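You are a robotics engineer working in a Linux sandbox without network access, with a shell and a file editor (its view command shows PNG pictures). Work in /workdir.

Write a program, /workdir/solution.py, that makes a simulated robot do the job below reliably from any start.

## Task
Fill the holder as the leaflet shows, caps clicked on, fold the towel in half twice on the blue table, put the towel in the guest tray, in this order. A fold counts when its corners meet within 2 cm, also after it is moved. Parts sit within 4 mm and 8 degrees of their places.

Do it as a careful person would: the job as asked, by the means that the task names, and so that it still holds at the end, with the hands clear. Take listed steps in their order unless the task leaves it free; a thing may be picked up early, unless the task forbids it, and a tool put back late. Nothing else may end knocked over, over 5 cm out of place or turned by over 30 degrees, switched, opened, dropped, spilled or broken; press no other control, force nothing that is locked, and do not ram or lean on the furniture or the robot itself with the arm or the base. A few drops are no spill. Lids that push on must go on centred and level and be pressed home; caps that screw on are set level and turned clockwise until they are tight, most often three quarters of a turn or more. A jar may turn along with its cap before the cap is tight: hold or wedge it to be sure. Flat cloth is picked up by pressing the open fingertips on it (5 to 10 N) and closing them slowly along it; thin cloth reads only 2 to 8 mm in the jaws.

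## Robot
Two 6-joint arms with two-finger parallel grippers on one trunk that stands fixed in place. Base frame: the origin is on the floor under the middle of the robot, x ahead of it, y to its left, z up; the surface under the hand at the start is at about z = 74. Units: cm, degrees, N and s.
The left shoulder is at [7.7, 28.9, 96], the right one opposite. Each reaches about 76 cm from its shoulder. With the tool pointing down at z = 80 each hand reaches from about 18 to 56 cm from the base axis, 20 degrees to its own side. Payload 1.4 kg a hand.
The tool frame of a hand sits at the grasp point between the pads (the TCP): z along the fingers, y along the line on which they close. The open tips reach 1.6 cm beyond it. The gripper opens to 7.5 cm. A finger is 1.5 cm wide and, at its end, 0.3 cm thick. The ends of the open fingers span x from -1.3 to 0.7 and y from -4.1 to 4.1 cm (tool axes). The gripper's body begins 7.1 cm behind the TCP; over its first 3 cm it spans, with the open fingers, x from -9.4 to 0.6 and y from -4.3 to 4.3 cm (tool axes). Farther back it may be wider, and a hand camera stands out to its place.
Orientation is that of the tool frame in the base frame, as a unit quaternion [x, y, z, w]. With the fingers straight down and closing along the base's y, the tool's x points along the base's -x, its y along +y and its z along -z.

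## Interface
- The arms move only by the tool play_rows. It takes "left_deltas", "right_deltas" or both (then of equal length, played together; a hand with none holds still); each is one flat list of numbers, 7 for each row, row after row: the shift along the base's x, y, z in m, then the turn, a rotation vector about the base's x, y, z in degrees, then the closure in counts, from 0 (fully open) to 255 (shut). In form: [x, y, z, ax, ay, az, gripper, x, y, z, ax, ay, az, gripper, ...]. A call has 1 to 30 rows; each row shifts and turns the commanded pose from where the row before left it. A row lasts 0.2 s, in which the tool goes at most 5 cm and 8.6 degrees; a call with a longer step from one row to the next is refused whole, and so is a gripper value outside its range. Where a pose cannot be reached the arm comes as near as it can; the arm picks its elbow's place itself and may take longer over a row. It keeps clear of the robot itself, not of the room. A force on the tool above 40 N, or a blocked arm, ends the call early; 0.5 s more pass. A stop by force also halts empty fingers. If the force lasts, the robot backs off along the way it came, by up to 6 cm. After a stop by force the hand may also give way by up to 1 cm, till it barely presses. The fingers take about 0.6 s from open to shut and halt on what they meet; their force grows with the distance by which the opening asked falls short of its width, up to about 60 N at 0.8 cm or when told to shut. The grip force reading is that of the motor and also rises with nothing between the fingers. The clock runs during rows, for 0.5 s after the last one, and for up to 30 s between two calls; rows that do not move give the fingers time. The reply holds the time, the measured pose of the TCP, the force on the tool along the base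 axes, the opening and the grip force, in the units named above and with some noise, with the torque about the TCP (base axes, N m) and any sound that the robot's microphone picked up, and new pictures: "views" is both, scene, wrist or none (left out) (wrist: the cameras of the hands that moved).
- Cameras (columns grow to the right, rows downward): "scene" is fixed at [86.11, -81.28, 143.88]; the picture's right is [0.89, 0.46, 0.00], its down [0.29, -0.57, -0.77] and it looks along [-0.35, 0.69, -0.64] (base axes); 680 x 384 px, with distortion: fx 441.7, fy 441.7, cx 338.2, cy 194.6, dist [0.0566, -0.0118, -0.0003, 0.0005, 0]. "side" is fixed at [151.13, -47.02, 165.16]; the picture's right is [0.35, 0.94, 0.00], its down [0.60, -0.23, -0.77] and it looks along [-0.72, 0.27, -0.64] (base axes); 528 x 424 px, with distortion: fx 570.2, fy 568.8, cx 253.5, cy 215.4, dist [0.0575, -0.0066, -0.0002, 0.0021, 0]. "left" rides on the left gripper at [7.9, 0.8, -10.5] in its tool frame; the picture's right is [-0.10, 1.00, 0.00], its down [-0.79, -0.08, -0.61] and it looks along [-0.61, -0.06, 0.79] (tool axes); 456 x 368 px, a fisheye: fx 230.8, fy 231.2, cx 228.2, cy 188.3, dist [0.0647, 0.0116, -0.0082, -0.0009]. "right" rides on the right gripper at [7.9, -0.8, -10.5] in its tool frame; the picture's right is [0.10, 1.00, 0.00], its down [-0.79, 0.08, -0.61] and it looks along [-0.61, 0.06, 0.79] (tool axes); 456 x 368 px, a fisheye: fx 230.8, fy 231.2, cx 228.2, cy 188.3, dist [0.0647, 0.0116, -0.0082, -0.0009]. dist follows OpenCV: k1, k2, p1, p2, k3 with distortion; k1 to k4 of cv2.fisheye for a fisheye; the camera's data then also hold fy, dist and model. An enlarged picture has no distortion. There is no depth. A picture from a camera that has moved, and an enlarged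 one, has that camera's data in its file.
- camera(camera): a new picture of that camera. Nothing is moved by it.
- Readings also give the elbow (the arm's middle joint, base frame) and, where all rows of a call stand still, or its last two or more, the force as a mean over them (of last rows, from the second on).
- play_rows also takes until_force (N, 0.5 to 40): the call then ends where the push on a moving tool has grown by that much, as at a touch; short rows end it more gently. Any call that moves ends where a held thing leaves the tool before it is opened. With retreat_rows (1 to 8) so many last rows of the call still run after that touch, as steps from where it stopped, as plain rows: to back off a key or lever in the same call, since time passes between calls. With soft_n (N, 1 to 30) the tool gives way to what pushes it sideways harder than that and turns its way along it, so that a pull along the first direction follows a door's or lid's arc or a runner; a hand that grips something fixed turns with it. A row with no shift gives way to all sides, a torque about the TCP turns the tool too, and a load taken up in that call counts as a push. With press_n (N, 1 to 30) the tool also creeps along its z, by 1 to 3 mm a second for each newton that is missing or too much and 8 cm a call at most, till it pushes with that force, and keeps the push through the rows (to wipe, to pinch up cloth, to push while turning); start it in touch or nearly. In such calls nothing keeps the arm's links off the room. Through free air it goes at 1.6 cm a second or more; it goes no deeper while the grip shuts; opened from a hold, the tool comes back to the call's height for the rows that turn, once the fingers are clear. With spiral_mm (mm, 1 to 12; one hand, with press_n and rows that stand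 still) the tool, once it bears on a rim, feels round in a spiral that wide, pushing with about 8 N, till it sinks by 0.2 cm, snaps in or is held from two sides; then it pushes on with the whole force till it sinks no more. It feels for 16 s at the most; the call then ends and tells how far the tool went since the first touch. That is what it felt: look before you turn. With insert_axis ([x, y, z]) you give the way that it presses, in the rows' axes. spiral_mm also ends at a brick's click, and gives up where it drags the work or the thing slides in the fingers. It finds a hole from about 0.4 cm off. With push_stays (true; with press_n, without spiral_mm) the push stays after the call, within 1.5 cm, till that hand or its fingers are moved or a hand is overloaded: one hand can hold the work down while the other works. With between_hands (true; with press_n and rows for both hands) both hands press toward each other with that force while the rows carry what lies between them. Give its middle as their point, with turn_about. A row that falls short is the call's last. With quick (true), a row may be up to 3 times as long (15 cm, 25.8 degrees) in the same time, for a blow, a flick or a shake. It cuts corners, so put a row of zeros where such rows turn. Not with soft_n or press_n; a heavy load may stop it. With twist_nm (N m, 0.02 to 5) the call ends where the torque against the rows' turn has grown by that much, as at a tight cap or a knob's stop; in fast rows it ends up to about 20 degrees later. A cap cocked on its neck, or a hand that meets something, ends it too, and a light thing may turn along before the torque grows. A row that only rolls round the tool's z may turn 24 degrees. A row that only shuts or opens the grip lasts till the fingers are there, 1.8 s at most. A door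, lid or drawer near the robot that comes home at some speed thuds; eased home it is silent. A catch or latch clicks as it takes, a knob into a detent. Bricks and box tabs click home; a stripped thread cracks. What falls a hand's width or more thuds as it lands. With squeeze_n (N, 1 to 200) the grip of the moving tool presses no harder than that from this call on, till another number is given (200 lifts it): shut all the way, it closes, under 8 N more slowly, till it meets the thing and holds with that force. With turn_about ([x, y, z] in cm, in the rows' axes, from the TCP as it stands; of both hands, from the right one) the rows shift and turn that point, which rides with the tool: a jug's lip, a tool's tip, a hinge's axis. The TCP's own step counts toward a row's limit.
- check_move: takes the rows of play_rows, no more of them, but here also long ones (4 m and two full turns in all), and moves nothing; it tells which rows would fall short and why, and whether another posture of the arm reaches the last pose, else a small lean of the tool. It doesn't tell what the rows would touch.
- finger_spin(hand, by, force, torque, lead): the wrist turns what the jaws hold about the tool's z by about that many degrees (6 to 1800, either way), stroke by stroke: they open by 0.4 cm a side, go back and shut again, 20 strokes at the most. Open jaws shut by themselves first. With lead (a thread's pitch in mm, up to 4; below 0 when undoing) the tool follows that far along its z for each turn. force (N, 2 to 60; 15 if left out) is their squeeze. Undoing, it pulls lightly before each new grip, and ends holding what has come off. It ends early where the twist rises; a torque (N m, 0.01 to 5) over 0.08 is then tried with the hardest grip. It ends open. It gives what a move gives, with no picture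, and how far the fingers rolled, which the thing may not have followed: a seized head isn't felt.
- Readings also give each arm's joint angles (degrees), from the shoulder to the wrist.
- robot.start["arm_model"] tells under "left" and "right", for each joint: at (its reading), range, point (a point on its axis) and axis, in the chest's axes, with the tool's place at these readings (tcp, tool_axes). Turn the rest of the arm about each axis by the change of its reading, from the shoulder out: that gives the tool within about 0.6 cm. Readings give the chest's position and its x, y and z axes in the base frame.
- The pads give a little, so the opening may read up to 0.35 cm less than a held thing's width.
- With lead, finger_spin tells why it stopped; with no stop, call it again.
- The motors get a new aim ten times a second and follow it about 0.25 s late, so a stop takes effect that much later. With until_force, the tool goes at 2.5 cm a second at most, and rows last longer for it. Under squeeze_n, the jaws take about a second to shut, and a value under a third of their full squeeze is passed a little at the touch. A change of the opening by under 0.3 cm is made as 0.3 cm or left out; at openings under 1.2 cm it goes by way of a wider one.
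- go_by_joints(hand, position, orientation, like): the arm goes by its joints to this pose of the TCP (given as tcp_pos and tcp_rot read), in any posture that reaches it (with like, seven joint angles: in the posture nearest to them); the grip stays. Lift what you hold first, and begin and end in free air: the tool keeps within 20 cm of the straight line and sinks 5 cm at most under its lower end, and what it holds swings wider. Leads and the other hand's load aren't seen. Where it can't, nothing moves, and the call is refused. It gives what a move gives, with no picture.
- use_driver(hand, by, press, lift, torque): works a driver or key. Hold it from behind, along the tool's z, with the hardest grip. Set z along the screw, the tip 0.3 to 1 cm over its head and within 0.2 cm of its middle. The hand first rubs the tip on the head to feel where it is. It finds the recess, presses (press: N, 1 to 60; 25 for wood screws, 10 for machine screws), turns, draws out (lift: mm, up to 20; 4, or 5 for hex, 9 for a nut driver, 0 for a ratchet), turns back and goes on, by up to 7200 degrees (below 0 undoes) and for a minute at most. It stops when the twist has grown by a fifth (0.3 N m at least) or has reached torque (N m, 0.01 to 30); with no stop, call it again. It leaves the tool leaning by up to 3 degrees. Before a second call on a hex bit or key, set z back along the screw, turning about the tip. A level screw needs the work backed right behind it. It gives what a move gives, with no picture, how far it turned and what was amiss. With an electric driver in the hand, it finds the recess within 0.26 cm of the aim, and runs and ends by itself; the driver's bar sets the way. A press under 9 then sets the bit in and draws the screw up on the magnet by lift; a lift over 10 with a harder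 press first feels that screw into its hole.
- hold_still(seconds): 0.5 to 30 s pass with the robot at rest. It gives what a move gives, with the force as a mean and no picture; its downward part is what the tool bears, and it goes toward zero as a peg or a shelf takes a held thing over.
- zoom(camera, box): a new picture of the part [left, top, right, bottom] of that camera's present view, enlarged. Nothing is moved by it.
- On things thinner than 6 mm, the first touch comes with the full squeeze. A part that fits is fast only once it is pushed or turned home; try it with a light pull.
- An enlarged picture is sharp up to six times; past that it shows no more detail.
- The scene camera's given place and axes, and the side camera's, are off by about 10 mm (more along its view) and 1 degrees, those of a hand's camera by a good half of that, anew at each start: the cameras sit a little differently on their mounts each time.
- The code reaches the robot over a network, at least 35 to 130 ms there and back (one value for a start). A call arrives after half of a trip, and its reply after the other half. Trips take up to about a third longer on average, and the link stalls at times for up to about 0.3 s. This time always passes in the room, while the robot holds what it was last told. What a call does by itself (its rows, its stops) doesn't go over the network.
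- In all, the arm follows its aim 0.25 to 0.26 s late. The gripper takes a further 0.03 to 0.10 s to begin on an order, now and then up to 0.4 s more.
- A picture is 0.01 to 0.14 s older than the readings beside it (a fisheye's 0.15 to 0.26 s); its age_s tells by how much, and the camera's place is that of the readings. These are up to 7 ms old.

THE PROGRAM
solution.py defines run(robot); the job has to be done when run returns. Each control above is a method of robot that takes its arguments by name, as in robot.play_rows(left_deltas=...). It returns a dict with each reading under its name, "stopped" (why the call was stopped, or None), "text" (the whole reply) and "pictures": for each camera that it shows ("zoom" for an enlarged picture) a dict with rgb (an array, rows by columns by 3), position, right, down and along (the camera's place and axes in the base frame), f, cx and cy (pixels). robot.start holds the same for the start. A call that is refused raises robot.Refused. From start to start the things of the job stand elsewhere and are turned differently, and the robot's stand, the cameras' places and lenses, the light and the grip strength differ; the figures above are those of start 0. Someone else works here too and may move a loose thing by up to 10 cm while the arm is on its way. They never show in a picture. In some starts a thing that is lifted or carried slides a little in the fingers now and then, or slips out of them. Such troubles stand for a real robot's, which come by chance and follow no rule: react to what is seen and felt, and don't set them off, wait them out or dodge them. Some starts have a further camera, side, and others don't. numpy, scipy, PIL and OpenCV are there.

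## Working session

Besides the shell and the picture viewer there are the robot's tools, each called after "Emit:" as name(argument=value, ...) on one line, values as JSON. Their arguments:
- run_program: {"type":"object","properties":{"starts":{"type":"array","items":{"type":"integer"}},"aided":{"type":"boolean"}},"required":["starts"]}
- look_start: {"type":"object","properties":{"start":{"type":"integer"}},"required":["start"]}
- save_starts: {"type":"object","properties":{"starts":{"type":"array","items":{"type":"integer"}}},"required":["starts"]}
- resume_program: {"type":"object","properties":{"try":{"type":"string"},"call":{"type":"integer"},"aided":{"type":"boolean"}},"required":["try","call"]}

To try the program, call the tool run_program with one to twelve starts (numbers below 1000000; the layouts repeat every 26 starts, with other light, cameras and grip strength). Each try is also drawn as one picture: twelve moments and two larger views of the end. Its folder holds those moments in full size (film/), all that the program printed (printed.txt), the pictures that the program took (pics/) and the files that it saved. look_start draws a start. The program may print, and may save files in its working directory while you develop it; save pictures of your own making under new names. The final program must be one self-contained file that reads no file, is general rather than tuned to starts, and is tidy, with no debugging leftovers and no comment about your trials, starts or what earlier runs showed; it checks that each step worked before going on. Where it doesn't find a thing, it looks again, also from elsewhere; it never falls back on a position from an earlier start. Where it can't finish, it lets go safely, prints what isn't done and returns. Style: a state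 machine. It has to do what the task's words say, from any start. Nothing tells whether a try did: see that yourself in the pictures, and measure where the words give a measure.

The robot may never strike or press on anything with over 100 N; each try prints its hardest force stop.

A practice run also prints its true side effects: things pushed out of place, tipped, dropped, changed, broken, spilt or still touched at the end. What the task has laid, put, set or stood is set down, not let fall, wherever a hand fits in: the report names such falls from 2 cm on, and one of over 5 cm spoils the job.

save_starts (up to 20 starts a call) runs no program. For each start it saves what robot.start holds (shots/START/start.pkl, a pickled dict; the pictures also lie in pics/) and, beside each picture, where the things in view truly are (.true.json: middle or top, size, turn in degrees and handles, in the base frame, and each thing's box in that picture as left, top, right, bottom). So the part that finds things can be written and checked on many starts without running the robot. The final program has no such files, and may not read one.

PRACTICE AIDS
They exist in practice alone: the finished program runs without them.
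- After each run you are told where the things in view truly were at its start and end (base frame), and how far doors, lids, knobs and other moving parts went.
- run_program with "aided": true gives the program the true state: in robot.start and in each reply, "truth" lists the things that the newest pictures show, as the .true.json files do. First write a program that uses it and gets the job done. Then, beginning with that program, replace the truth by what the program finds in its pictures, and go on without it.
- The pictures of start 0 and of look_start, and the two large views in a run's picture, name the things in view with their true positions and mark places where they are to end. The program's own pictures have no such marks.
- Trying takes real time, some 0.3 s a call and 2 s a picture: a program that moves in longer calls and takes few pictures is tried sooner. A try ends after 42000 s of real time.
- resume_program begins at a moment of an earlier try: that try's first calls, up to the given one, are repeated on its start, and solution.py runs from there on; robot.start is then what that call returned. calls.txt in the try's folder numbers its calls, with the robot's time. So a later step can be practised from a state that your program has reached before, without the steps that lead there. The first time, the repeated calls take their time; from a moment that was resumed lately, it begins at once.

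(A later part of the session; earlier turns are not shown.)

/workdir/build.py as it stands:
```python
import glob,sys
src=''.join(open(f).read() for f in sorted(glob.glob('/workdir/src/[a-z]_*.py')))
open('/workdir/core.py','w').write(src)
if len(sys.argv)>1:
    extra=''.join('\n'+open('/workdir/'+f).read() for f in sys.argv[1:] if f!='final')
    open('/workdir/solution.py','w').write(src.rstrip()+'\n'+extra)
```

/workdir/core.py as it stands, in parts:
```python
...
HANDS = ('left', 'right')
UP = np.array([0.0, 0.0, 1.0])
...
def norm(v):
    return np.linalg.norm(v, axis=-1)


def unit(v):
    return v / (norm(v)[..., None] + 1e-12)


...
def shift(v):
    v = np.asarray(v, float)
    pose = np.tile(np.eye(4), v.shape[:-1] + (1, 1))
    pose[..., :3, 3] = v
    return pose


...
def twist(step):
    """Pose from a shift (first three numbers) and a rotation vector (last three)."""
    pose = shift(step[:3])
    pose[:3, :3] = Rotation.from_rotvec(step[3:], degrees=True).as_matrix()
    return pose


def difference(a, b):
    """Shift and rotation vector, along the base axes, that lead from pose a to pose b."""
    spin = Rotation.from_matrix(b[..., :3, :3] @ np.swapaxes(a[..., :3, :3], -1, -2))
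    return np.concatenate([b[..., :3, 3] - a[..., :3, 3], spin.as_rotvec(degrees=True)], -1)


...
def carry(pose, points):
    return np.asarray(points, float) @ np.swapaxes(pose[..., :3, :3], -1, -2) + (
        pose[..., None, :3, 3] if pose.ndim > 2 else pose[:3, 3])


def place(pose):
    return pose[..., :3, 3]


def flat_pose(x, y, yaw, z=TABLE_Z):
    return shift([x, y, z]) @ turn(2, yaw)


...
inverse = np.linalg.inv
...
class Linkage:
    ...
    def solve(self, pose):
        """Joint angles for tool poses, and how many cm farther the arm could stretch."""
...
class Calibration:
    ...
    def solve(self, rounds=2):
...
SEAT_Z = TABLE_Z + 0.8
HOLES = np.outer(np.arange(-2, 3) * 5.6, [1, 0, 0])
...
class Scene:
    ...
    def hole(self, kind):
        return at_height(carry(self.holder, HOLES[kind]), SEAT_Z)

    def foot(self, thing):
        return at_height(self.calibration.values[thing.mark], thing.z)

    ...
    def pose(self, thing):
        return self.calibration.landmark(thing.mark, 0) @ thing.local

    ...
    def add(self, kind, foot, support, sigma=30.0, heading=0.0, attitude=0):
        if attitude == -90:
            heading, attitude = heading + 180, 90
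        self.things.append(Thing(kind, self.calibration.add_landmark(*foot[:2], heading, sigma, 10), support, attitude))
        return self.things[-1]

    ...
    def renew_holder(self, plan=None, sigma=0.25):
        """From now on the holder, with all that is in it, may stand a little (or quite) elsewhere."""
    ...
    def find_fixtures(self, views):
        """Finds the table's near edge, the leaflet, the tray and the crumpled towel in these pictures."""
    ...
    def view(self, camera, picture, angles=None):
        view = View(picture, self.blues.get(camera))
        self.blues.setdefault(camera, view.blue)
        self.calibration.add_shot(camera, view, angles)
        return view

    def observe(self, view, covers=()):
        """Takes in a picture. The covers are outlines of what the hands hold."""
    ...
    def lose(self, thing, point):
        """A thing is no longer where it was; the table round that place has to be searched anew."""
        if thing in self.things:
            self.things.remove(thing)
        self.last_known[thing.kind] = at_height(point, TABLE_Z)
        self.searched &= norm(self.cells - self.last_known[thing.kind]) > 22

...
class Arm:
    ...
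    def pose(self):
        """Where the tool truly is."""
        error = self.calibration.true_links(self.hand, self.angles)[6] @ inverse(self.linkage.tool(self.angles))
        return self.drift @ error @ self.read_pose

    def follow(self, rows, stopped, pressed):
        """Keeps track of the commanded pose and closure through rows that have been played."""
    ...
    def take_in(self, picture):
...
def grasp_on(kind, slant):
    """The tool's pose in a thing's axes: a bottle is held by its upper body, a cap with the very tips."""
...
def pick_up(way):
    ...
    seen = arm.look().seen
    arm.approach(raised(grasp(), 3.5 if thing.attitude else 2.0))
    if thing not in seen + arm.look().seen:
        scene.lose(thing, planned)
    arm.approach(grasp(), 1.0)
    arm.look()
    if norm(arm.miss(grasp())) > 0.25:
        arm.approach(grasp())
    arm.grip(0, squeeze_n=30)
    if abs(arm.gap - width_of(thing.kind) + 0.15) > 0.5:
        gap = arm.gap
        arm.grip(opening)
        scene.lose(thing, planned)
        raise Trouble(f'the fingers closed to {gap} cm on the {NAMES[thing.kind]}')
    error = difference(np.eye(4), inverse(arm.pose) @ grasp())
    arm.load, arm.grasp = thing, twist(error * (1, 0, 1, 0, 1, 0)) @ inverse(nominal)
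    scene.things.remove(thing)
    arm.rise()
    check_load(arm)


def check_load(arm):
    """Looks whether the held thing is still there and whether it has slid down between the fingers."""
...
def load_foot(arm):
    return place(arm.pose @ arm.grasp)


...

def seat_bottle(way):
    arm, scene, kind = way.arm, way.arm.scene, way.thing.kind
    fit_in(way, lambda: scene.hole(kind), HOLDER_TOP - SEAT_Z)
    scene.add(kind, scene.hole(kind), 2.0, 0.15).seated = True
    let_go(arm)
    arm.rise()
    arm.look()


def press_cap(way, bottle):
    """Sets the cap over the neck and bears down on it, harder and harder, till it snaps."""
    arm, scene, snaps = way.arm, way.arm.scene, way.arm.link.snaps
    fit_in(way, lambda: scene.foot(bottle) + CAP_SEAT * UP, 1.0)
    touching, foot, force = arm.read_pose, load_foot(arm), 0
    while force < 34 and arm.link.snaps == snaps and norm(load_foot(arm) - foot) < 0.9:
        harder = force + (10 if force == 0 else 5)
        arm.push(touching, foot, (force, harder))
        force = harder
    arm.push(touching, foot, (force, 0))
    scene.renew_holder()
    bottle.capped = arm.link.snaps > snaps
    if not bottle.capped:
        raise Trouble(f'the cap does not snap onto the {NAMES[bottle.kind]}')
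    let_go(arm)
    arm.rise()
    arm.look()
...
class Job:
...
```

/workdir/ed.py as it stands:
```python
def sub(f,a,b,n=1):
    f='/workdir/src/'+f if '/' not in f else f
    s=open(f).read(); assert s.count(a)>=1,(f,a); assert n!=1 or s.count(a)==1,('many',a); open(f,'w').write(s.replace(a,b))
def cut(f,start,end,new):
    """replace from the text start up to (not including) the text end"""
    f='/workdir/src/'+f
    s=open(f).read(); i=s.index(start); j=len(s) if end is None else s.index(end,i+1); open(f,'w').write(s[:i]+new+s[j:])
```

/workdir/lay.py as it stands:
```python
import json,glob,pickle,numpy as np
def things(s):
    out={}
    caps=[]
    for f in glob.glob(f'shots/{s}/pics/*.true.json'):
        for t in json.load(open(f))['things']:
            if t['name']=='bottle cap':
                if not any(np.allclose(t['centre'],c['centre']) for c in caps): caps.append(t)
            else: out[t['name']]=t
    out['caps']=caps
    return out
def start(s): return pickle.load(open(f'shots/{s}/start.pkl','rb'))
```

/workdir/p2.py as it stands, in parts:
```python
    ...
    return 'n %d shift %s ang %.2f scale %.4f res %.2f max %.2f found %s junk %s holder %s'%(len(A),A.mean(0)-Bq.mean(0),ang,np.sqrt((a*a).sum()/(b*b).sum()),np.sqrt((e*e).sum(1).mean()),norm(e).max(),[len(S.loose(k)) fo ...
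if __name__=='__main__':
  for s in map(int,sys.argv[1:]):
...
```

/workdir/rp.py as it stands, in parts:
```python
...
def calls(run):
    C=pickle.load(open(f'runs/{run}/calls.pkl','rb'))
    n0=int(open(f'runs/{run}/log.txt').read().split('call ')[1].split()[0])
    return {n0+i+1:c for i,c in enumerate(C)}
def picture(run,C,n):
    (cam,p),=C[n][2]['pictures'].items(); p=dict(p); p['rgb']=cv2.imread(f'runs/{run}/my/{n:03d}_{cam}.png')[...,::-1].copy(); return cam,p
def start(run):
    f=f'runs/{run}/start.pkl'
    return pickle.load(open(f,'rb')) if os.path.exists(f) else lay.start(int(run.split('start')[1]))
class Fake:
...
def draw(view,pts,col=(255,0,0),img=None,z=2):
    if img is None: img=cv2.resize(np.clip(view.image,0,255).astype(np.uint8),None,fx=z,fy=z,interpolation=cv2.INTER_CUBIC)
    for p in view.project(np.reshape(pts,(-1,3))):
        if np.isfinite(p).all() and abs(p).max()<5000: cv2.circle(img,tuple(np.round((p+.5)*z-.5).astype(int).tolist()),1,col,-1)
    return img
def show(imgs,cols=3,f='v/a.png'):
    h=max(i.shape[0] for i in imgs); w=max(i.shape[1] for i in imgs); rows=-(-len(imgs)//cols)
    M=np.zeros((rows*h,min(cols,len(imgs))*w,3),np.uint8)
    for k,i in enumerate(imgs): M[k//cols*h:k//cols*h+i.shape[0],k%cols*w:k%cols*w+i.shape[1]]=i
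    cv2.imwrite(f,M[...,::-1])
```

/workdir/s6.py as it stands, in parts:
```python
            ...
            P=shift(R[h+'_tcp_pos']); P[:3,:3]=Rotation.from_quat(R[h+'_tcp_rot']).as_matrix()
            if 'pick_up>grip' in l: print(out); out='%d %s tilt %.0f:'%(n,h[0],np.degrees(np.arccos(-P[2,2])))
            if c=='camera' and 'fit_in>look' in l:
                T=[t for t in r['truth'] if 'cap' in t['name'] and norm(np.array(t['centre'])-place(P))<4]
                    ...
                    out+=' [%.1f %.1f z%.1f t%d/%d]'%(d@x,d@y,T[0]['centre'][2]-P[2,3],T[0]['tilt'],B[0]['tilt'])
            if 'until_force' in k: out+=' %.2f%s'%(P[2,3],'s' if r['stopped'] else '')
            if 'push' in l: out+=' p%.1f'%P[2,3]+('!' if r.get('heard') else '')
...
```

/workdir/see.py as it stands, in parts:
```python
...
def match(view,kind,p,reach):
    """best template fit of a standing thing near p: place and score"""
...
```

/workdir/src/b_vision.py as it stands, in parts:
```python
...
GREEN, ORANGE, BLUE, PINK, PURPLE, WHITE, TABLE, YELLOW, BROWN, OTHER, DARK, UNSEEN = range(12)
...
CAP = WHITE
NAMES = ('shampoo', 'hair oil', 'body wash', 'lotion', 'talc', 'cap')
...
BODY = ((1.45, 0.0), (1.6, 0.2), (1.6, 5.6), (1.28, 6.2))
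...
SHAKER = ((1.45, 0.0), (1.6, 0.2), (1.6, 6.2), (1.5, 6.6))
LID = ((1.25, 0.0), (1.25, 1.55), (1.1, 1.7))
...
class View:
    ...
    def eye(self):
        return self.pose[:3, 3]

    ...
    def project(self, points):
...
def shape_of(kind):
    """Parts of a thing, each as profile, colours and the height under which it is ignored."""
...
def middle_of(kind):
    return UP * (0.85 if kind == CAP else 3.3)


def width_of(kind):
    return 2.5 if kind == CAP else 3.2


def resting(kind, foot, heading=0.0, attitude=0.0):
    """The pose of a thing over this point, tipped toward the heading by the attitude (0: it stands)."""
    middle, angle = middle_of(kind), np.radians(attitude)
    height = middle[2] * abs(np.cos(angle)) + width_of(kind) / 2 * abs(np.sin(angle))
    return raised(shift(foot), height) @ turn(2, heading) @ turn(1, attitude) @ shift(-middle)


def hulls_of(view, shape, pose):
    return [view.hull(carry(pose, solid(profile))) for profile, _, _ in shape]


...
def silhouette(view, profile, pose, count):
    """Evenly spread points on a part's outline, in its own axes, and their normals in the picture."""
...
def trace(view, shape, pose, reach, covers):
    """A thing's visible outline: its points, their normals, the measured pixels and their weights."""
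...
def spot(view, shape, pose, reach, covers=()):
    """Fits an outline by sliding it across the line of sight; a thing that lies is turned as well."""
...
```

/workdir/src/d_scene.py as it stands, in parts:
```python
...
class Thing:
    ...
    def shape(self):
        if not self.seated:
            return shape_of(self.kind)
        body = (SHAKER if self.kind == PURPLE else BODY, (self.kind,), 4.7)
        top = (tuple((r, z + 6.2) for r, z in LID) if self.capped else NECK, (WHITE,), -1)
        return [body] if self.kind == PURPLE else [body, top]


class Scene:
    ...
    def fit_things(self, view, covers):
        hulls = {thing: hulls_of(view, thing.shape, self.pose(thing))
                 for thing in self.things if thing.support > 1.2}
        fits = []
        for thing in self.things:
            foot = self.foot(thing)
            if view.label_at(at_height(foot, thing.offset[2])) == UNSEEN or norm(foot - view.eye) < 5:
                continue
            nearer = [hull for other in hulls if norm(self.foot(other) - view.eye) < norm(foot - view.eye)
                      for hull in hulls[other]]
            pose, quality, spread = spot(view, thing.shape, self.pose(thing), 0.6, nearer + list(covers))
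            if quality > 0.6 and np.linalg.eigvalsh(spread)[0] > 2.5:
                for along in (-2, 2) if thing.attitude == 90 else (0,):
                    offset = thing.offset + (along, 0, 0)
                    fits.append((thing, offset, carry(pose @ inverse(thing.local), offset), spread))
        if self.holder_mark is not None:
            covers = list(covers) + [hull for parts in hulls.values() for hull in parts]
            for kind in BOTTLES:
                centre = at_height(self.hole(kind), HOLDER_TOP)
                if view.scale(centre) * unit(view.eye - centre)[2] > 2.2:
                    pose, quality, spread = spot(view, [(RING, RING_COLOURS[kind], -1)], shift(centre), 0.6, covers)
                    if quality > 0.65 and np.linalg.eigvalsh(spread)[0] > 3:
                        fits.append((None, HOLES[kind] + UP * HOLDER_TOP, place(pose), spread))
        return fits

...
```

```bash
cd /workdir && cat > tb.py <<'E'
"""event-driven replay: relative error load-target at the looks in fit_in"""
from rp import *
import re
def replay(run,hook=None,verbose=False):
    C=calls(run); log=open(f'runs/{run}/log.txt').read().split('\n')
    job=Job(Fake(run)); sc=job.scene; link=job.link; res=[]; views=[]
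    pics=link.readings['pictures']
    for cam in ('side','scene'):
        if cam in pics: views.append(sc.view(cam,pics[cam])); sc.observe(views[-1])
    views+=[a.take_in(pics[a.hand]) for a in job.arms]; sc.find_fixtures(views); arms={a.hand:a for a in job.arms}; first=True
    for l in log:
        if l.startswith('== choose') and views: sc.find_fixtures(views); views=None
        m=re.match(r'\s+way (.*?) (left|right) slant (\S+) \[(.*?)\].* at \[(.*?)\]',l)
        if m: kind=NAMES.index(m.group(1)); arm=arms[m.group(2)]; slant=float(m.group(3)); pick=np.array(m.group(4).split(),float); at=np.array(m.group(5).split(),float)
        if not l[:1].isdigit(): continue
        n=int(l.split()[0]); c,k,r=C[n]; link.readings.update({a:b for a,b in r.items() if a!='pictures'})
        if 'travel' in l:
            for a in job.arms: a.drift=np.eye(4)
        for a in job.arms:
            if a.load and a.gap<1.5: sc.lose(a.load,load_foot(a)); a.load=None
        if c=='camera':
            cam,p=picture(run,C,n); a=arms[cam]
            if 'check_load' in l and a.load:
                look=a.look; a.look=lambda:a.take_in(p); check_load(a); del a.look; v=None
            else: v=a.take_in(p)
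            if views is not None: views.append(v)
            if a.load and 'fit_in>look' in l:
                mid=carry(a.pose@a.grasp,middle_of(kind)); T=[t for t in r['truth'] if 'tilt' in t]
                t=min((t for t in T if NAMES[kind] in t['name']),key=lambda t:norm(t['centre']-mid))
                if kind==CAP:
                    b=min((b for b in sc.things if b.seated),key=lambda b:norm(sc.foot(b)[:2]-mid[:2])); est=mid-sc.foot(b)-3.6*UP
                    tb=[x for x in T if NAMES[b.kind] in x['name']]
                    true=np.array(t['centre'])-tb[0]['centre'] if tb else None
                else:
                    H=[x for x in job.link.robot.start['truth'] if 'holder' in x['name']]
                    est=mid-sc.hole(kind); true=np.array(t['centre'])-carry(flat_pose(*H[0]['centre'][:2],H[0]['yaw'],SEAT_Z),HOLES[kind])-UP*(0 if kind==PURPLE else 0.3) if H else None
                if true is not None and t['tilt']<4:
                    y=unit(a.pose[:3,1]*(1,1,0)); x=np.cross(y,UP); e=est-true
                    res.append((n,kind,slant,first,e@x,e@y,e[2])); first=False
                    if hook: hook(job,a,v,n,res[-1])
        elif 'pick_up>grip' in l and 'squeeze_n' in k and abs(arm.gap-width_of(kind)+0.15)<0.5:
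            thing=min((t for t in sc.things if t.kind==kind),key=lambda t:norm(sc.foot(t)-at)); nominal=grasp_on(kind,slant)
            error=difference(np.eye(4),inverse(arm.pose)@resting(kind,sc.foot(thing),*pick)@nominal)
            arm.load,arm.grasp=thing,twist(error*(1,0,1,0,1,0))@inverse(nominal); sc.things.remove(thing); first=True
        elif 'let_go' in l and arm.load:
            if 'seat_bottle' in l: seat(sc,kind)
            elif 'press_cap' in l: min((b for b in sc.things if b.seated),key=lambda b:norm(sc.foot(b)[:2]-load_foot(arm)[:2])).capped=True
            else: sc.add(kind,load_foot(arm),1.3,1.0)
            arm.load=None
        elif 'until_force' in k and 'fit_in' in l: touched(sc)
    return res
def seat(sc,kind):
    if hasattr(sc,'seat'): sc.seat(kind)
    else: sc.add(kind,sc.hole(kind),2.0,0.15).seated=True
def touched(sc): sc.renew_holder()
def one(run):
    try: return replay(run)
    except Exception as e:
        import traceback; traceback.print_exc(limit=-2); return []
def report(runs,detail=False):
    import multiprocessing as mp
    cv2.setNumThreads(1)
    with mp.Pool(2) as P: R=P.map(one,runs,1)
    for run,res in zip(runs,R):
        if detail: print(run,' '.join('%s%d(%.1f %.1f %.1f)'%('c' if r[1]==CAP else 'b',r[2],*r[4:]) for r in res if r[3]))
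    A=np.array([r for res in R for r in res],float)
    for name,m in (('bottle',A[:,1]!=CAP),('cap first',(A[:,1]==CAP)&(A[:,3]>0)),('cap later',(A[:,1]==CAP)&(A[:,3]==0))):
        B=A[m][:,4:]; print(name,len(B),'mean',B.mean(0),'rms',np.sqrt((B**2).mean(0)),'>0.25: %.2f'%np.mean(norm(B[:,:2])>0.25))
RUNS=[f'017_start{s}' for s in range(12)]
if __name__=='__main__': report(RUNS,True)
E
export OMP_NUM_THREADS=1 OPENBLAS_NUM_THREADS=1; time python tb.py
```

```text
017_start0 b60(-0.1 0.2 0.0) b55(-0.0 -0.0 -0.0) b50(0.1 0.0 -0.0) b38(0.1 0.0 0.0) b20(0.0 -0.0 -0.1) c50(-0.0 0.0 -0.0) c50(-0.4 0.2 -0.5)
017_start1 b55(-0.2 0.1 0.0) b50(0.0 -0.1 0.0) b38(0.1 -0.0 -0.2) b38(0.1 -0.0 -0.1) b30(0.1 -0.0 -0.1) c30(0.0 -0.1 0.0) c38(0.3 -0.1 0.1) c30(0.1 0.0 -0.0) c30(0.2 -0.1 -0.2)
017_start2 b30(0.1 -0.0 -0.6) b30(-0.3 -0.1 0.1) b30(0.3 -0.1 0.0) b30(0.0 -0.1 0.0) b30(-0.1 -0.1 0.1) c30(-0.1 -0.0 -0.0) c20(-0.1 -0.2 0.0) c20(-0.2 -0.0 0.1) c38(-0.4 0.0 0.1) c20(-0.1 -0.1 0.1)
017_start3 b38(-0.2 -0.0 0.0) b60(0.1 -0.2 0.0) b55(0.1 -0.1 0.2) b50(-0.0 -0.0 -0.0) b60(-0.0 -0.1 -0.0) c38(-0.1 -0.0 -0.0) c50(-0.1 0.1 0.1) c45(0.0 -0.1 0.1) c38(-0.0 -0.0 0.1)
017_start4 b20(-0.1 -0.1 0.0) b10(-0.1 -0.1 0.2) b10(-0.0 -0.2 0.1) b0(-0.2 0.0 0.2) b0(-0.1 0.1 0.0) c10(-0.1 0.1 0.1) c10(-0.1 0.0 0.2) c10(0.0 0.0 0.0)
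017_start5 b30(0.0 -0.1 -0.1) b60(-0.0 0.0 0.0) b55(-0.1 -0.1 -0.0) b45(-0.3 0.0 0.1) b38(0.2 0.0 -0.2) c20(-0.1 0.1 -0.0) c30(-0.2 -0.0 0.1) c45(-0.2 0.0 0.1) c45(-0.1 0.1 -0.0) c38(0.1 0.1 -0.0)
017_start6 b20(0.1 -0.1 -0.1) b50(-0.2 -0.2 -0.0) b55(-0.3 -0.1 0.2) b38(0.1 0.0 0.1) b45(0.1 0.0 0.0) c20(-0.0 0.0 -0.0) c30(-0.3 0.1 0.2) c38(-0.0 -0.1 0.0) c45(0.1 0.3 -0.1)
017_start7 b55(0.2 -0.1 -0.1) b50(0.2 0.0 0.1) b30(-0.0 -0.0 0.0) b30(0.1 0.1 -0.0) b20(0.1 0.0 -0.1) c38(0.3 -0.1 0.0) c38(0.1 -0.0 0.0) c30(0.0 0.0 -0.1)
017_start8 b50(0.1 -0.1 0.1) b50(0.1 0.0 -0.1) b50(0.1 -0.1 -0.1) b30(0.1 -0.1 0.1) b55(0.1 -0.1 -0.1) c30(-0.2 -0.1 -0.0) c45(0.1 0.2 -0.1) c50(0.1 0.2 -0.0) c45(0.3 -0.2 0.1)
017_start9 b60(-0.2 -0.1 0.0) b50(0.0 -0.1 0.1) b45(0.0 -0.1 0.0) b45(0.3 -0.1 0.0) b38(-0.0 -0.1 0.1) c50(0.0 -0.3 -0.0) c50(0.2 0.0 -0.0) c45(0.1 -0.0 0.1) c38(-0.2 0.0 0.0) c45(-0.2 -0.4 -0.0) c38(0.1 -0.1 -0.1)
017_start10 b30(-0.1 0.0 -0.6) b30(0.0 0.1 -0.1) b38(-0.1 0.1 0.1) b38(-0.1 0.1 0.1) b30(-0.0 0.0 0.0) c30(0.0 0.1 -0.0) c38(-0.0 0.1 -0.0) c30(0.1 -0.0 0.2) c30(0.0 -0.0 0.1)
017_start11 b50(-0.0 0.1 -0.0) b38(0.2 0.1 -0.0) b30(0.1 0.2 0.0) b20(0.1 0.1 -0.0) b10(0.0 0.0 -0.1) c38(0.1 0.1 0.0) c30(0.1 0.1 -0.0) c-12(-0.1 -0.0 0.1)
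bottle 64 mean [ 0.   -0.02 -0.01] rms [0.14 0.08 0.14] >0.25: 0.09
cap first 47 mean [-0.02 -0.    0.01] rms [0.16 0.12 0.12] >0.25: 0.23
cap later 101 mean [-0.07  0.01 -0.07] rms [0.18 0.17 0.43] >0.25: 0.33
real	1m44.422s
user	3m18.302s
sys	0m0.525s
```

```bash
cd /workdir && sed -n '/^157 /,/^186 /p' runs/017_start2/log.txt | cut -c1-150 | sed -e 's/press_cap>fit_in>//; s/fit_in>approach>//; s/gap 2.*//' ; sed -n '/^142 /,/^155 /p' runs/017_start8/log.txt | cut -c1-150 | sed -e 's/press_cap>fit_in>//; s/fit_in>approach>//; s/gap 2.*//'
```

```text
157 t192 pick_up>rise>line 6  l [53.29 38.05 85.55] F[ 0.1 -0.3 -0.6] 
158 camera left pick_up>check_load>look
      check_load [(-0.03, 0.73, 12.6), (-0.03, 0.73, 12.6), (1.19, 0.15, 0.5)] [0.34 0.   1.93] foot [53.37 38.67 83.57] [('bottle cap', [53.6, 38.1, 
== put call 158 real 262
159 t194 bring>travel>pass_through 6  l [57.27 18.26 86.43] F[-3.4  0.6 -0.7] 
160 camera left bring>check_load>look
      check_load [(-0.06, 0.36, 6.4), (-0.06, 0.36, 6.4), (1.24, 0.1, 0.3)] [0.34 0.   1.93] foot [57.62 18.63 84.47] [('bottle cap', [57.7, 18.0, 85.
161 t196 line 1  l [57.24 18.25 86.46] F[-0.4  0.6  0.3] 
162 t197 line 2  l [57.32 18.13 85.7 ] F[-2.   0.   0.3] 
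      approach [ 0.16 -0.37  0.24 -0.16 -0.61 -0.03]
163 camera left look
164 t198 line 3  l [57.04 18.45 84.24] F[-2.5  0.7  0.2] 
      approach [-0.03 -0.07 -0.14 -0.14 -0.02 -0.06]
165 t200 line 5 {'until_force': 5} l [57.02 18.35 83.84] F[-2.7  0.7 -1.3] 
166 t201 line 2  l [56.87 18.47 85.97] F[-1.6 -0.1 -1.1] 
167 camera left fit_in>check_load>look
      check_load [(-0.05, 0.38, 8.4), (-0.05, 0.38, 8.4), (1.23, 0.23, 2.8)] [0.34 0.   1.93] foot [57.11 18.66 84.01] [('bottle cap', [57.2, 18.0, 84
168 t202 line 1  l [57.13 18.4  86.59] F[-1.5  0.2 -0.3] 
169 t203 line 2  l [57.13 18.3  85.66] F[ 0.4 -0.1  0.9] 
      approach [ 0.01 -0.26  0.22 -0.22 -0.02 -0.15]
170 camera left look
171 t204 line 3  l [57.   18.46 84.39] F[0.  0.3 0.3] 
      approach [-0.07 -0.01  0.07 -0.14 -0.12  0.15]
172 t206 line 5 {'until_force': 5} l [57.15 18.5  83.72] F[-0.6  0.4  3.7] 
173 t207 line 3  l [56.92 18.57 86.05] F[ 1.2 -0.9 -0.2] 
174 t208 line 2  l [57.27 18.39 85.47] F[ 0.6 -0.4 -0.3] 
      approach [-0.09 -0.02  0.09  0.23  0.19 -0.37]
175 camera left look
176 t210 line 3  l [57.3  18.44 84.05] F[-3.   0.5  0.5] 
      approach [-0.01  0.13 -0.28  0.16 -0.01  0.18]
177 t211 line 4 {'until_force': 5} l [57.4  18.47 83.93] F[ 0.4 -0.7  0.3] 
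178 t212 line 2  l [56.82 18.47 85.74] F[ 0.6  0.6 -0.8] 
179 t213 line 2  l [56.72 18.54 85.02] F[-0.3  0.   0.3] 
      approach [-0.01  0.11 -0.37 -0.13  0.25 -0.  ]
180 camera left look
181 t215 line 2  l [56.83 18.54 84.39] F[ 0.2 -0.2 -0.5] 
      approach [ 0.03 -0.05  0.03 -0.17 -0.04 -0.14]
182 t216 line 5 {'until_force': 5} l [56.95 18.56 83.1 ] F[-2.9  1.2  0.4] 
183 t218 put>press_cap>push 6  l [56.88 18.33 82.95] F[ 1.3 -0.4  9.9] 
184 t219 put>press_cap>push 3  l [56.9  18.41 82.84] F[ 0.9  0.2 14.8] 
185 t221 put>press_cap>push 3  l [56.81 18.49 82.64] F[-2.3  1.1 17. ] 
186 t224 put>press_cap>push 12  l [56.96 18.37 82.98] F[ 2.2 -0.9  1. ] 
142 camera right bring>check_load>look
      check_load [(-0.14, 0.42, 5.7), (0.8, 0.08, 0.8), (0.8, 0.08, 0.8)] [0.49 0.   1.94] foot [ 48.94 -17.63  84.35] [('bottle cap', [49.5, -17.6, 8
143 t205 line 1  r [ 49.01 -17.9   86.56] F[0.7 0.  0.4] 
144 t206 line 2  r [ 49.1  -17.82  86.02] F[0.  0.4 0.8] 
      approach [-0.03  0.01  0.39  0.04 -0.35 -0.11]
145 camera right look
146 t208 line 3  r [ 49.1  -17.79  84.52] F[-0.4 -0.2 -0.1] 
      approach [ 0.01 -0.   -0.02  0.05  0.01 -0.15]
147 t210 line 5 {'until_force': 5} r [ 49.39 -17.71  83.94] F[-0.1 -0.6  1.4] 
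148 t211 line 2  r [ 49.33 -17.8   86.1 ] F[-0.1 -0.7 -0.6] 
149 camera right fit_in>check_load>look
      check_load [(-0.16, 0.23, 0.9), (0.77, 0.06, 1.4), (0.75, 0.06, 1.4)] [0.49 0.   1.94] foot [ 49.37 -17.73  83.98] [('bottle cap', [49.8, -17.7,
150 t212 line 1  r [ 49.3  -17.73  86.06] F[ 0.3 -0.1 -0.4] 
151 t213 line 2  r [ 49.49 -17.65  85.65] F[-0.1  0.   0.4] 
      approach [ 0.39  0.06  0.03  0.4  -1.22 -0.17]
152 camera right look
153 t214 line 3  r [ 49.01 -17.7   84.33] F[-1.1 -0.5  0.3] 
      approach [-0.05  0.03 -0.22  0.07 -0.21 -0.08]
154 t216 line 4 {'until_force': 5} r [ 49.49 -17.72  84.02] F[-1.  -0.3  0.5] 
155 t217 line 2  r [ 49.5  -17.76  86.24] F[ 0.4 -0.3 -0.4] 
```

```bash
cd /workdir && cat > s7.py <<'E'
from rp import *
rows=[]
for s in range(12):
    run=f'{sys.argv[1]}_start{s}'; C=calls(run); R={}; log=open(f'runs/{run}/log.txt').read().split('\n')
    lines={int(l.split()[0]):l for l in log if l[:1].isdigit()}; ref=None
    for n,(c,k,r) in C.items():
        old=dict(R); R.update(r); l=lines[n]
        for h in HANDS:
            if not(2.1<R[h+'_finger_gap']<2.6 and R[h+'_finger_force']>12): continue
            P=shift(R[h+'_tcp_pos']); P[:3,:3]=Rotation.from_quat(R[h+'_tcp_rot']).as_matrix()
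            if c=='camera' and 'fit_in>look' in l:
                T=[t for t in r['truth'] if 'cap' in t['name'] and norm(np.array(t['centre'])-place(P))<4]
                B=[t for t in r['truth'] if 'mini' in t['name'] and norm(np.array(t['centre'])-place(P)+(0,0,7))<4.5]
                ref=(np.array(T[0]['centre'])-B[0]['centre'],P,T[0]['tilt']) if T and B else None
            if 'until_force' in k and ref and 'fit_in' in l:
                y=unit(P[:3,1]*(1,1,0)); x=np.cross(y,UP); d0=ref[0]+np.array(old[h+'_tcp_pos'])-place(ref[1]); d1=ref[0]+place(P)-place(ref[1])
                rows.append((s,n,np.degrees(np.arccos(-P[2,2])),ref[2],d0@x,d0@y,d0[2]-3.5,(d1-d0)@x,(d1-d0)@y,d1[2]-3.5)); ref=None
A=np.array(rows); A=A[A[:,3]<6]; ok=A[:,9]<0.5
for name,m in (('in',ok),('out',~ok)):
    print(name,m.sum(),'drift mean',A[m,7:9].mean(0),'sd',A[m,7:9].std(0))
    print(' '.join('%d(%.2f %.2f|%.2f)'%(a[2],a[4],a[5],a[7]) for a in A[m][np.argsort(A[m][:,4])]))
E
python s7.py 017
```

```text
in 41 drift mean [ 0.17 -0.01] sd [0.14 0.07]
40(-0.70 0.10|0.39) 19(-0.43 -0.09|0.38) 17(-0.32 -0.02|0.27) 39(-0.25 0.12|0.24) 31(-0.23 0.08|0.25) 9(-0.22 -0.14|0.20) 40(-0.21 -0.14|0.48) 29(-0.20 0.04|0.36) 41(-0.19 -0.12|0.29) 46(-0.19 -0.03|0.15) 45(-0.19 0.18|0.06) 18(-0.19 -0.04|0.11) 9(-0.17 -0.01|0.02) 32(-0.16 -0.10|0.19) 51(-0.16 0.00|0.21) 43(-0.13 -0.03|0.27) 51(-0.11 -0.20|0.19) 41(-0.11 -0.14|0.40) 32(-0.10 0.09|0.05) 31(-0.07 0.07|0.12) 47(-0.06 0.07|0.28) 52(-0.06 -0.08|0.40) 31(-0.04 -0.06|0.04) 37(-0.03 0.08|0.08) 39(-0.01 -0.03|-0.03) 9(0.02 -0.02|0.01) 28(0.02 0.10|0.13) 54(0.02 -0.18|0.24) 47(0.03 0.01|0.15) 39(0.03 -0.02|0.02) 47(0.05 -0.02|0.20) 37(0.06 0.04|0.08) 19(0.06 0.11|0.09) 40(0.08 -0.02|-0.05) 29(0.08 -0.17|0.16) 49(0.08 0.20|0.22) 37(0.10 0.05|0.26)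 47(0.11 -0.08|0.11) 31(0.11 0.10|-0.08) 13(0.13 0.00|-0.00) 27(0.16 -0.08|0.04)
out 115 drift mean [ 0.37 -0.01] sd [0.26 0.09]
46(-0.53 -0.21|0.26) 52(-0.48 -0.12|0.31) 41(-0.45 -0.53|0.58) 18(-0.43 0.12|0.54) 39(-0.38 0.15|0.34) 50(-0.37 0.05|0.30) 40(-0.28 -0.13|0.46) 41(-0.24 -0.35|0.84) 42(-0.23 -0.33|0.65) 45(-0.21 0.09|0.58) 46(-0.20 -0.39|0.39) 32(-0.19 0.11|0.39) 45(-0.19 0.22|0.48) 41(-0.16 -0.31|0.52) 40(-0.16 0.04|0.15) 52(-0.15 -0.25|0.77) 41(-0.14 -0.18|0.42) 50(-0.13 0.18|0.22) 52(-0.13 -0.32|0.43) 44(-0.08 0.10|0.41) 52(-0.08 -0.23|0.36) 41(-0.08 -0.20|0.84) 48(-0.07 -0.33|0.32) 47(-0.06 -0.37|0.68) 9(-0.06 -0.02|-0.11) 17(-0.04 0.05|0.14) 54(-0.04 0.08|0.56) 54(-0.01 -0.12|0.30) 41(0.00 0.25|0.53) 50(0.01 0.20|0.57) 17(0.01 0.16|0.03) 18(0.02 -0.10|0.01) 17(0.03 0.35|0.09) 17(0.03 0.10|0.10) 45(0.04 0.20|0.69) 18(0.04 0.05|0.22) 41(0.04 0.27|0.68) 8(0.05 -0.15|-0.00) 40(0.05 0.31|0.55) 41(0.05 0.03|0.51) 49(0.06 0.10|0.30) 45(0.06 0.27|0.69) 50(0.06 0.13|0.33) 50(0.08 0.22|0.44) 9(0.08 -0.08|-0.13) 50(0.09 0.27|0.34) 46(0.09 0.25|0.92) 17(0.09 0.14|0.00) 47(0.09 0.00|0.43) 45(0.10 0.10|0.61) 50(0.10 -0.03|0.27) 18(0.10 -0.05|-0.06) 45(0.10 0.53|0.78) 50(0.11 0.10|0.45) 40(0.11 -0.02|0.39) 45(0.11 -0.36|0.15) 52(0.12 -0.16|0.22) 9(0.12 -0.06|-0.07) 29(0.13 -0.15|-0.18) 49(0.13 0.05|0.21) 40(0.14 0.03|0.60) 46(0.14 0.62|0.71) 48(0.14 -0.29|0.67) 17(0.14 -0.14|-0.04) 45(0.15 0.10|0.51) 51(0.15 0.35|0.48) 30(0.15 0.12|0.46) 17(0.16 -0.05|-0.08) 18(0.16 0.30|0.22) 9(0.17 -0.14|-0.11) 40(0.18 -0.12|0.50) 48(0.18 -0.19|0.79) 41(0.18 -0.41|0.54) 17(0.19 -0.27|-0.11) 39(0.19 0.15|0.54) 45(0.19 0.31|0.60) 40(0.22 0.38|0.56) 30(0.23 0.08|0.30) 18(0.23 0.06|0.18) 28(0.24 0.11|0.21) 29(0.26 -0.09|0.36) 47(0.26 0.01|0.09) 47(0.28 -0.09|0.11) 53(0.28 0.03|0.41) 54(0.29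 -0.33|0.47) 40(0.31 0.01|0.41) 17(0.31 0.11|0.09) 41(0.32 0.05|0.79) 50(0.32 0.10|0.52) 52(0.32 -0.18|0.49) 17(0.35 -0.22|-0.07) 17(0.36 0.32|0.13) 17(0.39 0.06|0.01) 40(0.39 -0.06|0.51) 18(0.40 -0.02|0.06) 54(0.40 -0.12|0.31) 30(0.40 -0.16|0.44) 30(0.41 0.14|0.25) 50(0.41 0.33|0.59) 40(0.41 0.01|0.60) 46(0.42 0.21|0.77) 42(0.43 0.08|0.79) 8(0.43 -0.03|-0.06) 37(0.43 0.02|0.53) 8(0.45 -0.04|-0.23) 55(0.45 -0.03|0.64) 29(0.47 0.05|0.33) 54(0.48 -0.22|0.11) 17(0.49 0.04|0.07) 36(0.51 -0.05|0.47) 48(0.52 -0.25|0.62) 41(0.52 -0.38|0.51) 45(0.53 0.15|0.59) 40(0.60 0.04|0.54) 54(0.61 -0.08|0.47)
```

```bash
cd /workdir && cat > s8.py <<'E'
from rp import *
for s in (1,2,6,8,9):
    run=f'017_start{s}'; C=calls(run); job=Job(Fake(run)); link=job.link; arms={a.hand:a for a in job.arms}; D=[]; clean={h:True for h in HANDS}
    for n,(c,k,r) in C.items():
        before={h:arms[h].linkage.solve(arms[h].read_pose)[0] for h in HANDS}; cb={h:arms[h].linkage.solve(arms[h].command)[0] for h in HANDS}
        link.readings.update(r)
        if c!='play_rows': continue
        for h in HANDS:
            if h+'_deltas' in k:
                a=arms[h]; a.follow(np.reshape(k[h+'_deltas'],(-1,7)),r['stopped'] or '',False)
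                if r['stopped']: clean[h]=False
                q=a.linkage.solve(a.read_pose)[0]; qc=a.linkage.solve(a.command)[0]
                if clean[h] and h=='left' and abs(r[h+'_wrist_force'][2])<4 and 'until_force' not in k: D.append(np.r_[qc-cb[h],q-before[h],qc-q])
    D=np.array(D); print(s,len(D))
    for j in range(6):
        out=[]
        for lo,hi in ((-999,-8),(-8,-2),(-2,-0.6),(-0.6,0.6),(0.6,2),(2,8),(8,999)):
            m=(D[:,j]>lo)&(D[:,j]<=hi); out.append('%5.2f±%.2f(%2d)'%(D[m,12+j].mean(),D[m,12+j].std(),m.sum()) if m.sum() else ' '*14)
        print('  J%d'%(j+1),*out)
E
python s8.py
```

```text
1 101
  J1 -0.08±0.09(11) -0.11±0.00( 1)                -0.06±0.13(77)                 0.16±0.00( 1)  0.07±0.16(11)
  J2 -0.24±0.19(18) -0.09±0.33( 9)  0.14±0.20( 3)  0.44±0.20(25)  0.42±0.24(13)  0.43±0.16(16)  0.40±0.17(17)
  J3 -0.48±0.31(15) -0.54±0.38(16) -0.54±0.10( 2) -0.32±0.26(23) -0.32±0.36(19) -0.17±0.35(13)  0.11±0.36(13)
  J4 -0.28±0.30(25) -0.02±0.36(16) -0.31±0.36(10) -0.11±0.35(20)  0.26±0.00( 1)  0.38±0.42( 5)  0.01±0.30(24)
  J5 -0.25±0.08( 6)                -0.24±0.00( 1)  0.13±0.24(85)  0.15±0.10( 2)  0.16±0.00( 1)  0.21±0.08( 6)
  J6 -0.20±0.08( 8) -0.06±0.00( 1)                 0.05±0.15(85)  0.16±0.00( 1)                 0.20±0.18( 6)
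2 87
  J1  0.07±0.14(11)                -0.07±0.00( 1)  0.17±0.11(65)                 0.34±0.13( 3)  0.07±0.46( 7)
  J2 -0.12±0.26(15) -0.25±0.32(10) -0.51±0.00( 1)  0.16±0.14(24)  0.13±0.27( 9)  0.33±0.14(15)  0.27±0.32(13)
  J3 -0.57±0.64(15) -0.23±0.50( 9)                -0.04±0.29(20) -0.04±0.46(16) -0.06±0.45(16)  0.03±0.33(11)
  J4  0.05±0.29(21) -0.07±0.36(16) -0.10±0.36( 8)  0.06±0.38(18)                 0.07±0.39( 3)  0.28±0.42(21)
  J5 -0.17±0.18( 7)                -0.17±0.05( 3) -0.09±0.17(69)                 0.26±0.32( 3) -0.13±0.12( 5)
  J6 -0.30±0.23( 7)                -0.30±0.00( 1) -0.30±0.16(69)                                0.01±0.40(10)
6 17
  J1 -0.06±0.26( 6) -0.04±0.00( 1)                 0.05±0.14( 7)                                0.14±0.16( 3)
  J2 -0.37±0.15( 5)                                0.17±0.00( 1) -0.04±0.02( 2)  0.30±0.08( 3)  0.17±0.19( 6)
  J3 -0.15±0.38( 5) -0.40±0.00( 1)                -0.24±0.08( 2)  0.21±0.35( 3)  0.22±0.10( 3)  0.19±0.16( 3)
  J4 -0.55±0.42( 5) -0.07±0.29( 5) -1.38±0.00( 1) -0.04±0.00( 1)                                0.07±0.53( 5)
  J5 -0.15±0.09( 3)                 0.05±0.14( 2) -0.06±0.16( 8)                -0.03±0.00( 1)  0.37±0.24( 3)
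  J6  0.09±0.00( 1) -0.05±0.18( 3) -0.17±0.00( 1) -0.10±0.05( 8)                 0.75±0.00( 1)  0.18±0.20( 3)
8 76
  J1 -0.17±0.11(10) -0.28±0.00( 1)                -0.07±0.10(56)                 0.17±0.00( 1)  0.21±0.27( 8)
  J2 -0.45±0.25(13) -0.71±0.65( 7)                -0.24±0.59(20)  0.09±0.37(11)  0.16±0.27(15)  0.20±0.36(10)
  J3 -0.02±0.71(11)  0.30±0.74(11)  0.76±0.00( 1)  0.45±0.61(20)  0.55±0.82(14)  0.42±0.59(11)  0.29±0.23( 8)
  J4 -0.57±0.35(16) -0.61±0.31(10) -0.65±0.34(11) -0.43±0.38(16) -0.02±0.00( 1) -0.32±0.50( 5)  0.02±0.28(17)
  J5 -0.16±0.21( 5)  0.00±0.00( 1)  0.04±0.19( 2) -0.03±0.19(60) -0.05±0.16( 3)                 0.04±0.26( 5)
  J6 -0.14±0.15( 3)  0.02±0.00( 1)  0.17±0.22( 3)  0.15±0.18(56)  0.12±0.24( 6)  0.10±0.00( 1)  0.08±0.35( 6)
9 17
  J1  0.05±0.07( 3) -0.08±0.00( 1)                 0.02±0.11( 9)                                0.10±0.13( 4)
  J2 -0.36±0.39( 3)                                0.32±0.13( 2)  0.57±0.28( 3)  0.53±0.38( 5)  0.60±0.18( 4)
  J3 -0.93±0.45( 5) -0.29±0.55( 2) -1.48±0.00( 1) -0.36±0.07( 2) -0.19±0.26( 3) -0.68±0.06( 2)  0.36±1.04( 2)
  J4  0.03±0.58( 8) -0.17±0.00( 1) -0.63±0.20( 3) -0.04±0.09( 2)                               -0.03±0.28( 3)
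  J5 -0.03±0.05( 3)                 0.00±0.00( 1)  0.00±0.16(11)  0.14±0.00( 1)                 0.27±0.00( 1)
  J6 -0.20±0.16( 2) -0.15±0.10( 2)                 0.01±0.16(10)                -0.31±0.00( 1)  0.06±0.16( 2)
```

```bash
cd /workdir && cat > s9.py <<'E'
from tb import *
ims=[]
def hook(job,a,v,n,r):
    if r[1]==CAP and r[3]:
        sc=job.scene; b=min((b for b in sc.things if b.seated),key=lambda b:norm(sc.foot(b)[:2]-load_foot(a)[:2]))
        print(n,np.array(r[4:]),'target seen',b in v.seen,[t.kind for t in v.seen])
        pts=np.concatenate([carry(sc.pose(b),silhouette(v,p,sc.pose(b),30)[0]) for p,_,_ in b.shape]); im=draw(v,pts)
        P=a.pose@a.grasp; im=draw(v,carry(P,silhouette(v,LID,P,24)[0]),(0,255,0),im)
        c=v.project(sc.foot(b)+7*UP)*2; ims.append(cv2.getRectSubPix(im,(380,330),tuple(map(float,c))))
for s in (9,2): replay(f'017_start{s}',hook)
show(ims[:8],4)
E
python s9.py
```

```text
145 [ 0.01 -0.27 -0.  ] target seen False [4]
234 [ 0.18  0.04 -0.02] target seen False [4]
264 [ 0.07 -0.02  0.11] target seen False [4, 0]
295 [-0.16  0.04  0.01] target seen True [1, 0]
317 [-0.21 -0.39 -0.02] target seen False [3]
410 [ 0.06 -0.05 -0.11] target seen True [3, 0]
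140 [-0.15 -0.02 -0.  ] target seen True [4, 3, 2, 1]
163 [-0.1  -0.23  0.04] target seen True [4, 2, 1, 5, 0]
204 [-0.21 -0.04  0.1 ] target seen True [4, 2, 1, 5, 0]
297 [-0.43  0.02  0.1 ] target seen True [4, 1, 0]
338 [-0.07 -0.14  0.1 ] target seen True [2, 1, 0]
```

View /workdir/v/a.png

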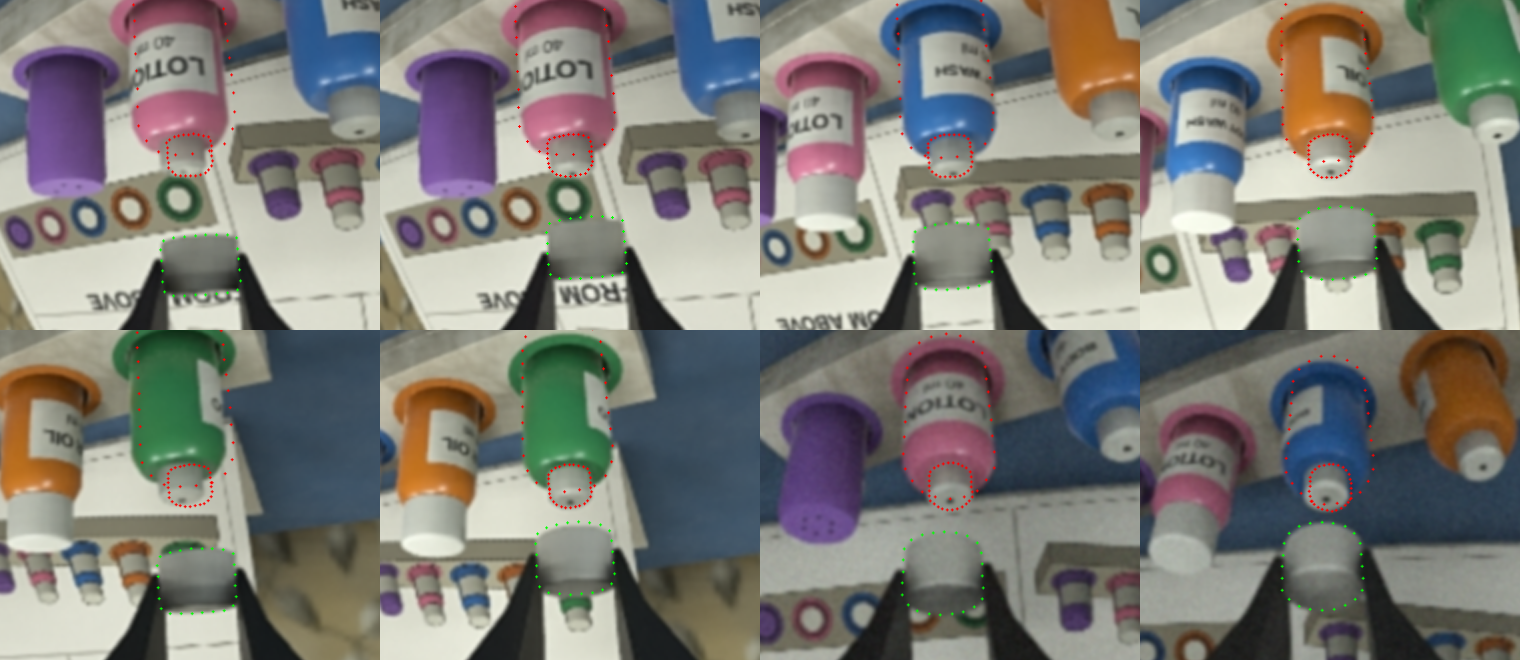

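```bash
cd /workdir && python - <<'E'
from ed import *
f='d_scene.py'
sub(f,'''        body = (SHAKER if self.kind == PURPLE else BODY, (self.kind,), 4.7)
''','''        body = (((1.6, 3.8),) + (SHAKER if self.kind == PURPLE else BODY)[2:], (self.kind,), 4.0)
''')
sub(f,'''            if quality > 0.6 and np.linalg.eigvalsh(spread)[0] > 2.5:
                for along''','''            if quality > (0.3 if thing.seated else 0.6) and np.linalg.eigvalsh(spread)[0] > 2.5:
                for along''')
E
python build.py; cat > s9.py <<'E'
from tb import *
ims=[]
def hook(job,a,v,n,r):
    if r[1]==CAP and r[3]:
        sc=job.scene; b=min((b for b in sc.things if b.seated),key=lambda b:norm(sc.foot(b)[:2]-load_foot(a)[:2]))
        P=a.pose@a.grasp; covers=hulls_of(v,shape_of(CAP),P)
        pose,q,sp=spot(v,b.shape,sc.pose(b),0.6,covers)
        print(n,np.array(r[4:]),'target seen',b in v.seen,[t.kind for t in v.seen],round(q,2),np.linalg.eigvalsh(sp),(place(pose)-sc.foot(b))@v.pose[:3,:3])
        pts,nr,meas,w=trace(v,b.shape,pose,3,covers)
        im=draw(v,carry(pose,pts),z=3)
        for p,ww in zip(meas,w):
            if ww>0.3: cv2.circle(im,tuple(np.round((p+.5)*3-.5).astype(int).tolist()),1,(0,255,0),-1)
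        c=v.project(sc.foot(b)+5.5*UP)*3; ims.append(cv2.getRectSubPix(im,(250,250),tuple(map(float,c))))
for s in (9,2): replay(f'017_start{s}',hook)
show(ims[:12],6)
E
python s9.py
```

```text
145 [-0.22 -0.05  0.03] target seen True [4, 3, 2, 1] 0.57 [ 8.4 17.6] [-0.04 -0.03 -0.02]
234 [-0.27  0.03  0.04] target seen True [4, 3, 2, 1] 0.52 [ 6.86 17.14] [-0. -0. -0.]
264 [-0.09 -0.07  0.15] target seen True [4, 3, 2, 1, 0] 0.44 [ 3.88 16.62] [0.01 0.02 0.01]
295 [-0.22  0.02  0.04] target seen True [4, 3, 2, 1, 0] 0.62 [ 9.22 19.78] [-0.04  0.01  0.01]
317 [-0.1  -0.13  0.04] target seen True [4, 3, 2, 1, 0] 0.56 [ 8.61 18.39] [-0.04 -0.   -0.  ]
410 [-0.1   0.04 -0.06] target seen True [4, 3, 2, 1, 0] 0.67 [ 9.64 21.36] [ 0.07 -0.04 -0.02]
140 [-0.14 -0.03  0.01] target seen True [4, 3, 2, 1] 0.77 [10.33 25.17] [0.   0.03 0.02]
163 [ 0.01 -0.05 -0.01] target seen True [4, 3, 2, 1, 5, 0] 0.78 [12.66 23.34] [0.03 0.01 0.01]
204 [-0.18 -0.05  0.06] target seen True [4, 3, 2, 1, 5, 0] 0.85 [ 9.38 27.12] [-0.04 -0.03 -0.02]
297 [-0.4   0.01  0.1 ] target seen True [4, 3, 2, 1, 0] 0.71 [ 8.97 23.53] [ 0.01 -0.   -0.  ]
338 [-0.05 -0.11  0.05] target seen True [3, 2, 1, 0] 0.91 [13.39 27.61] [-0.02  0.01  0.  ]
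```

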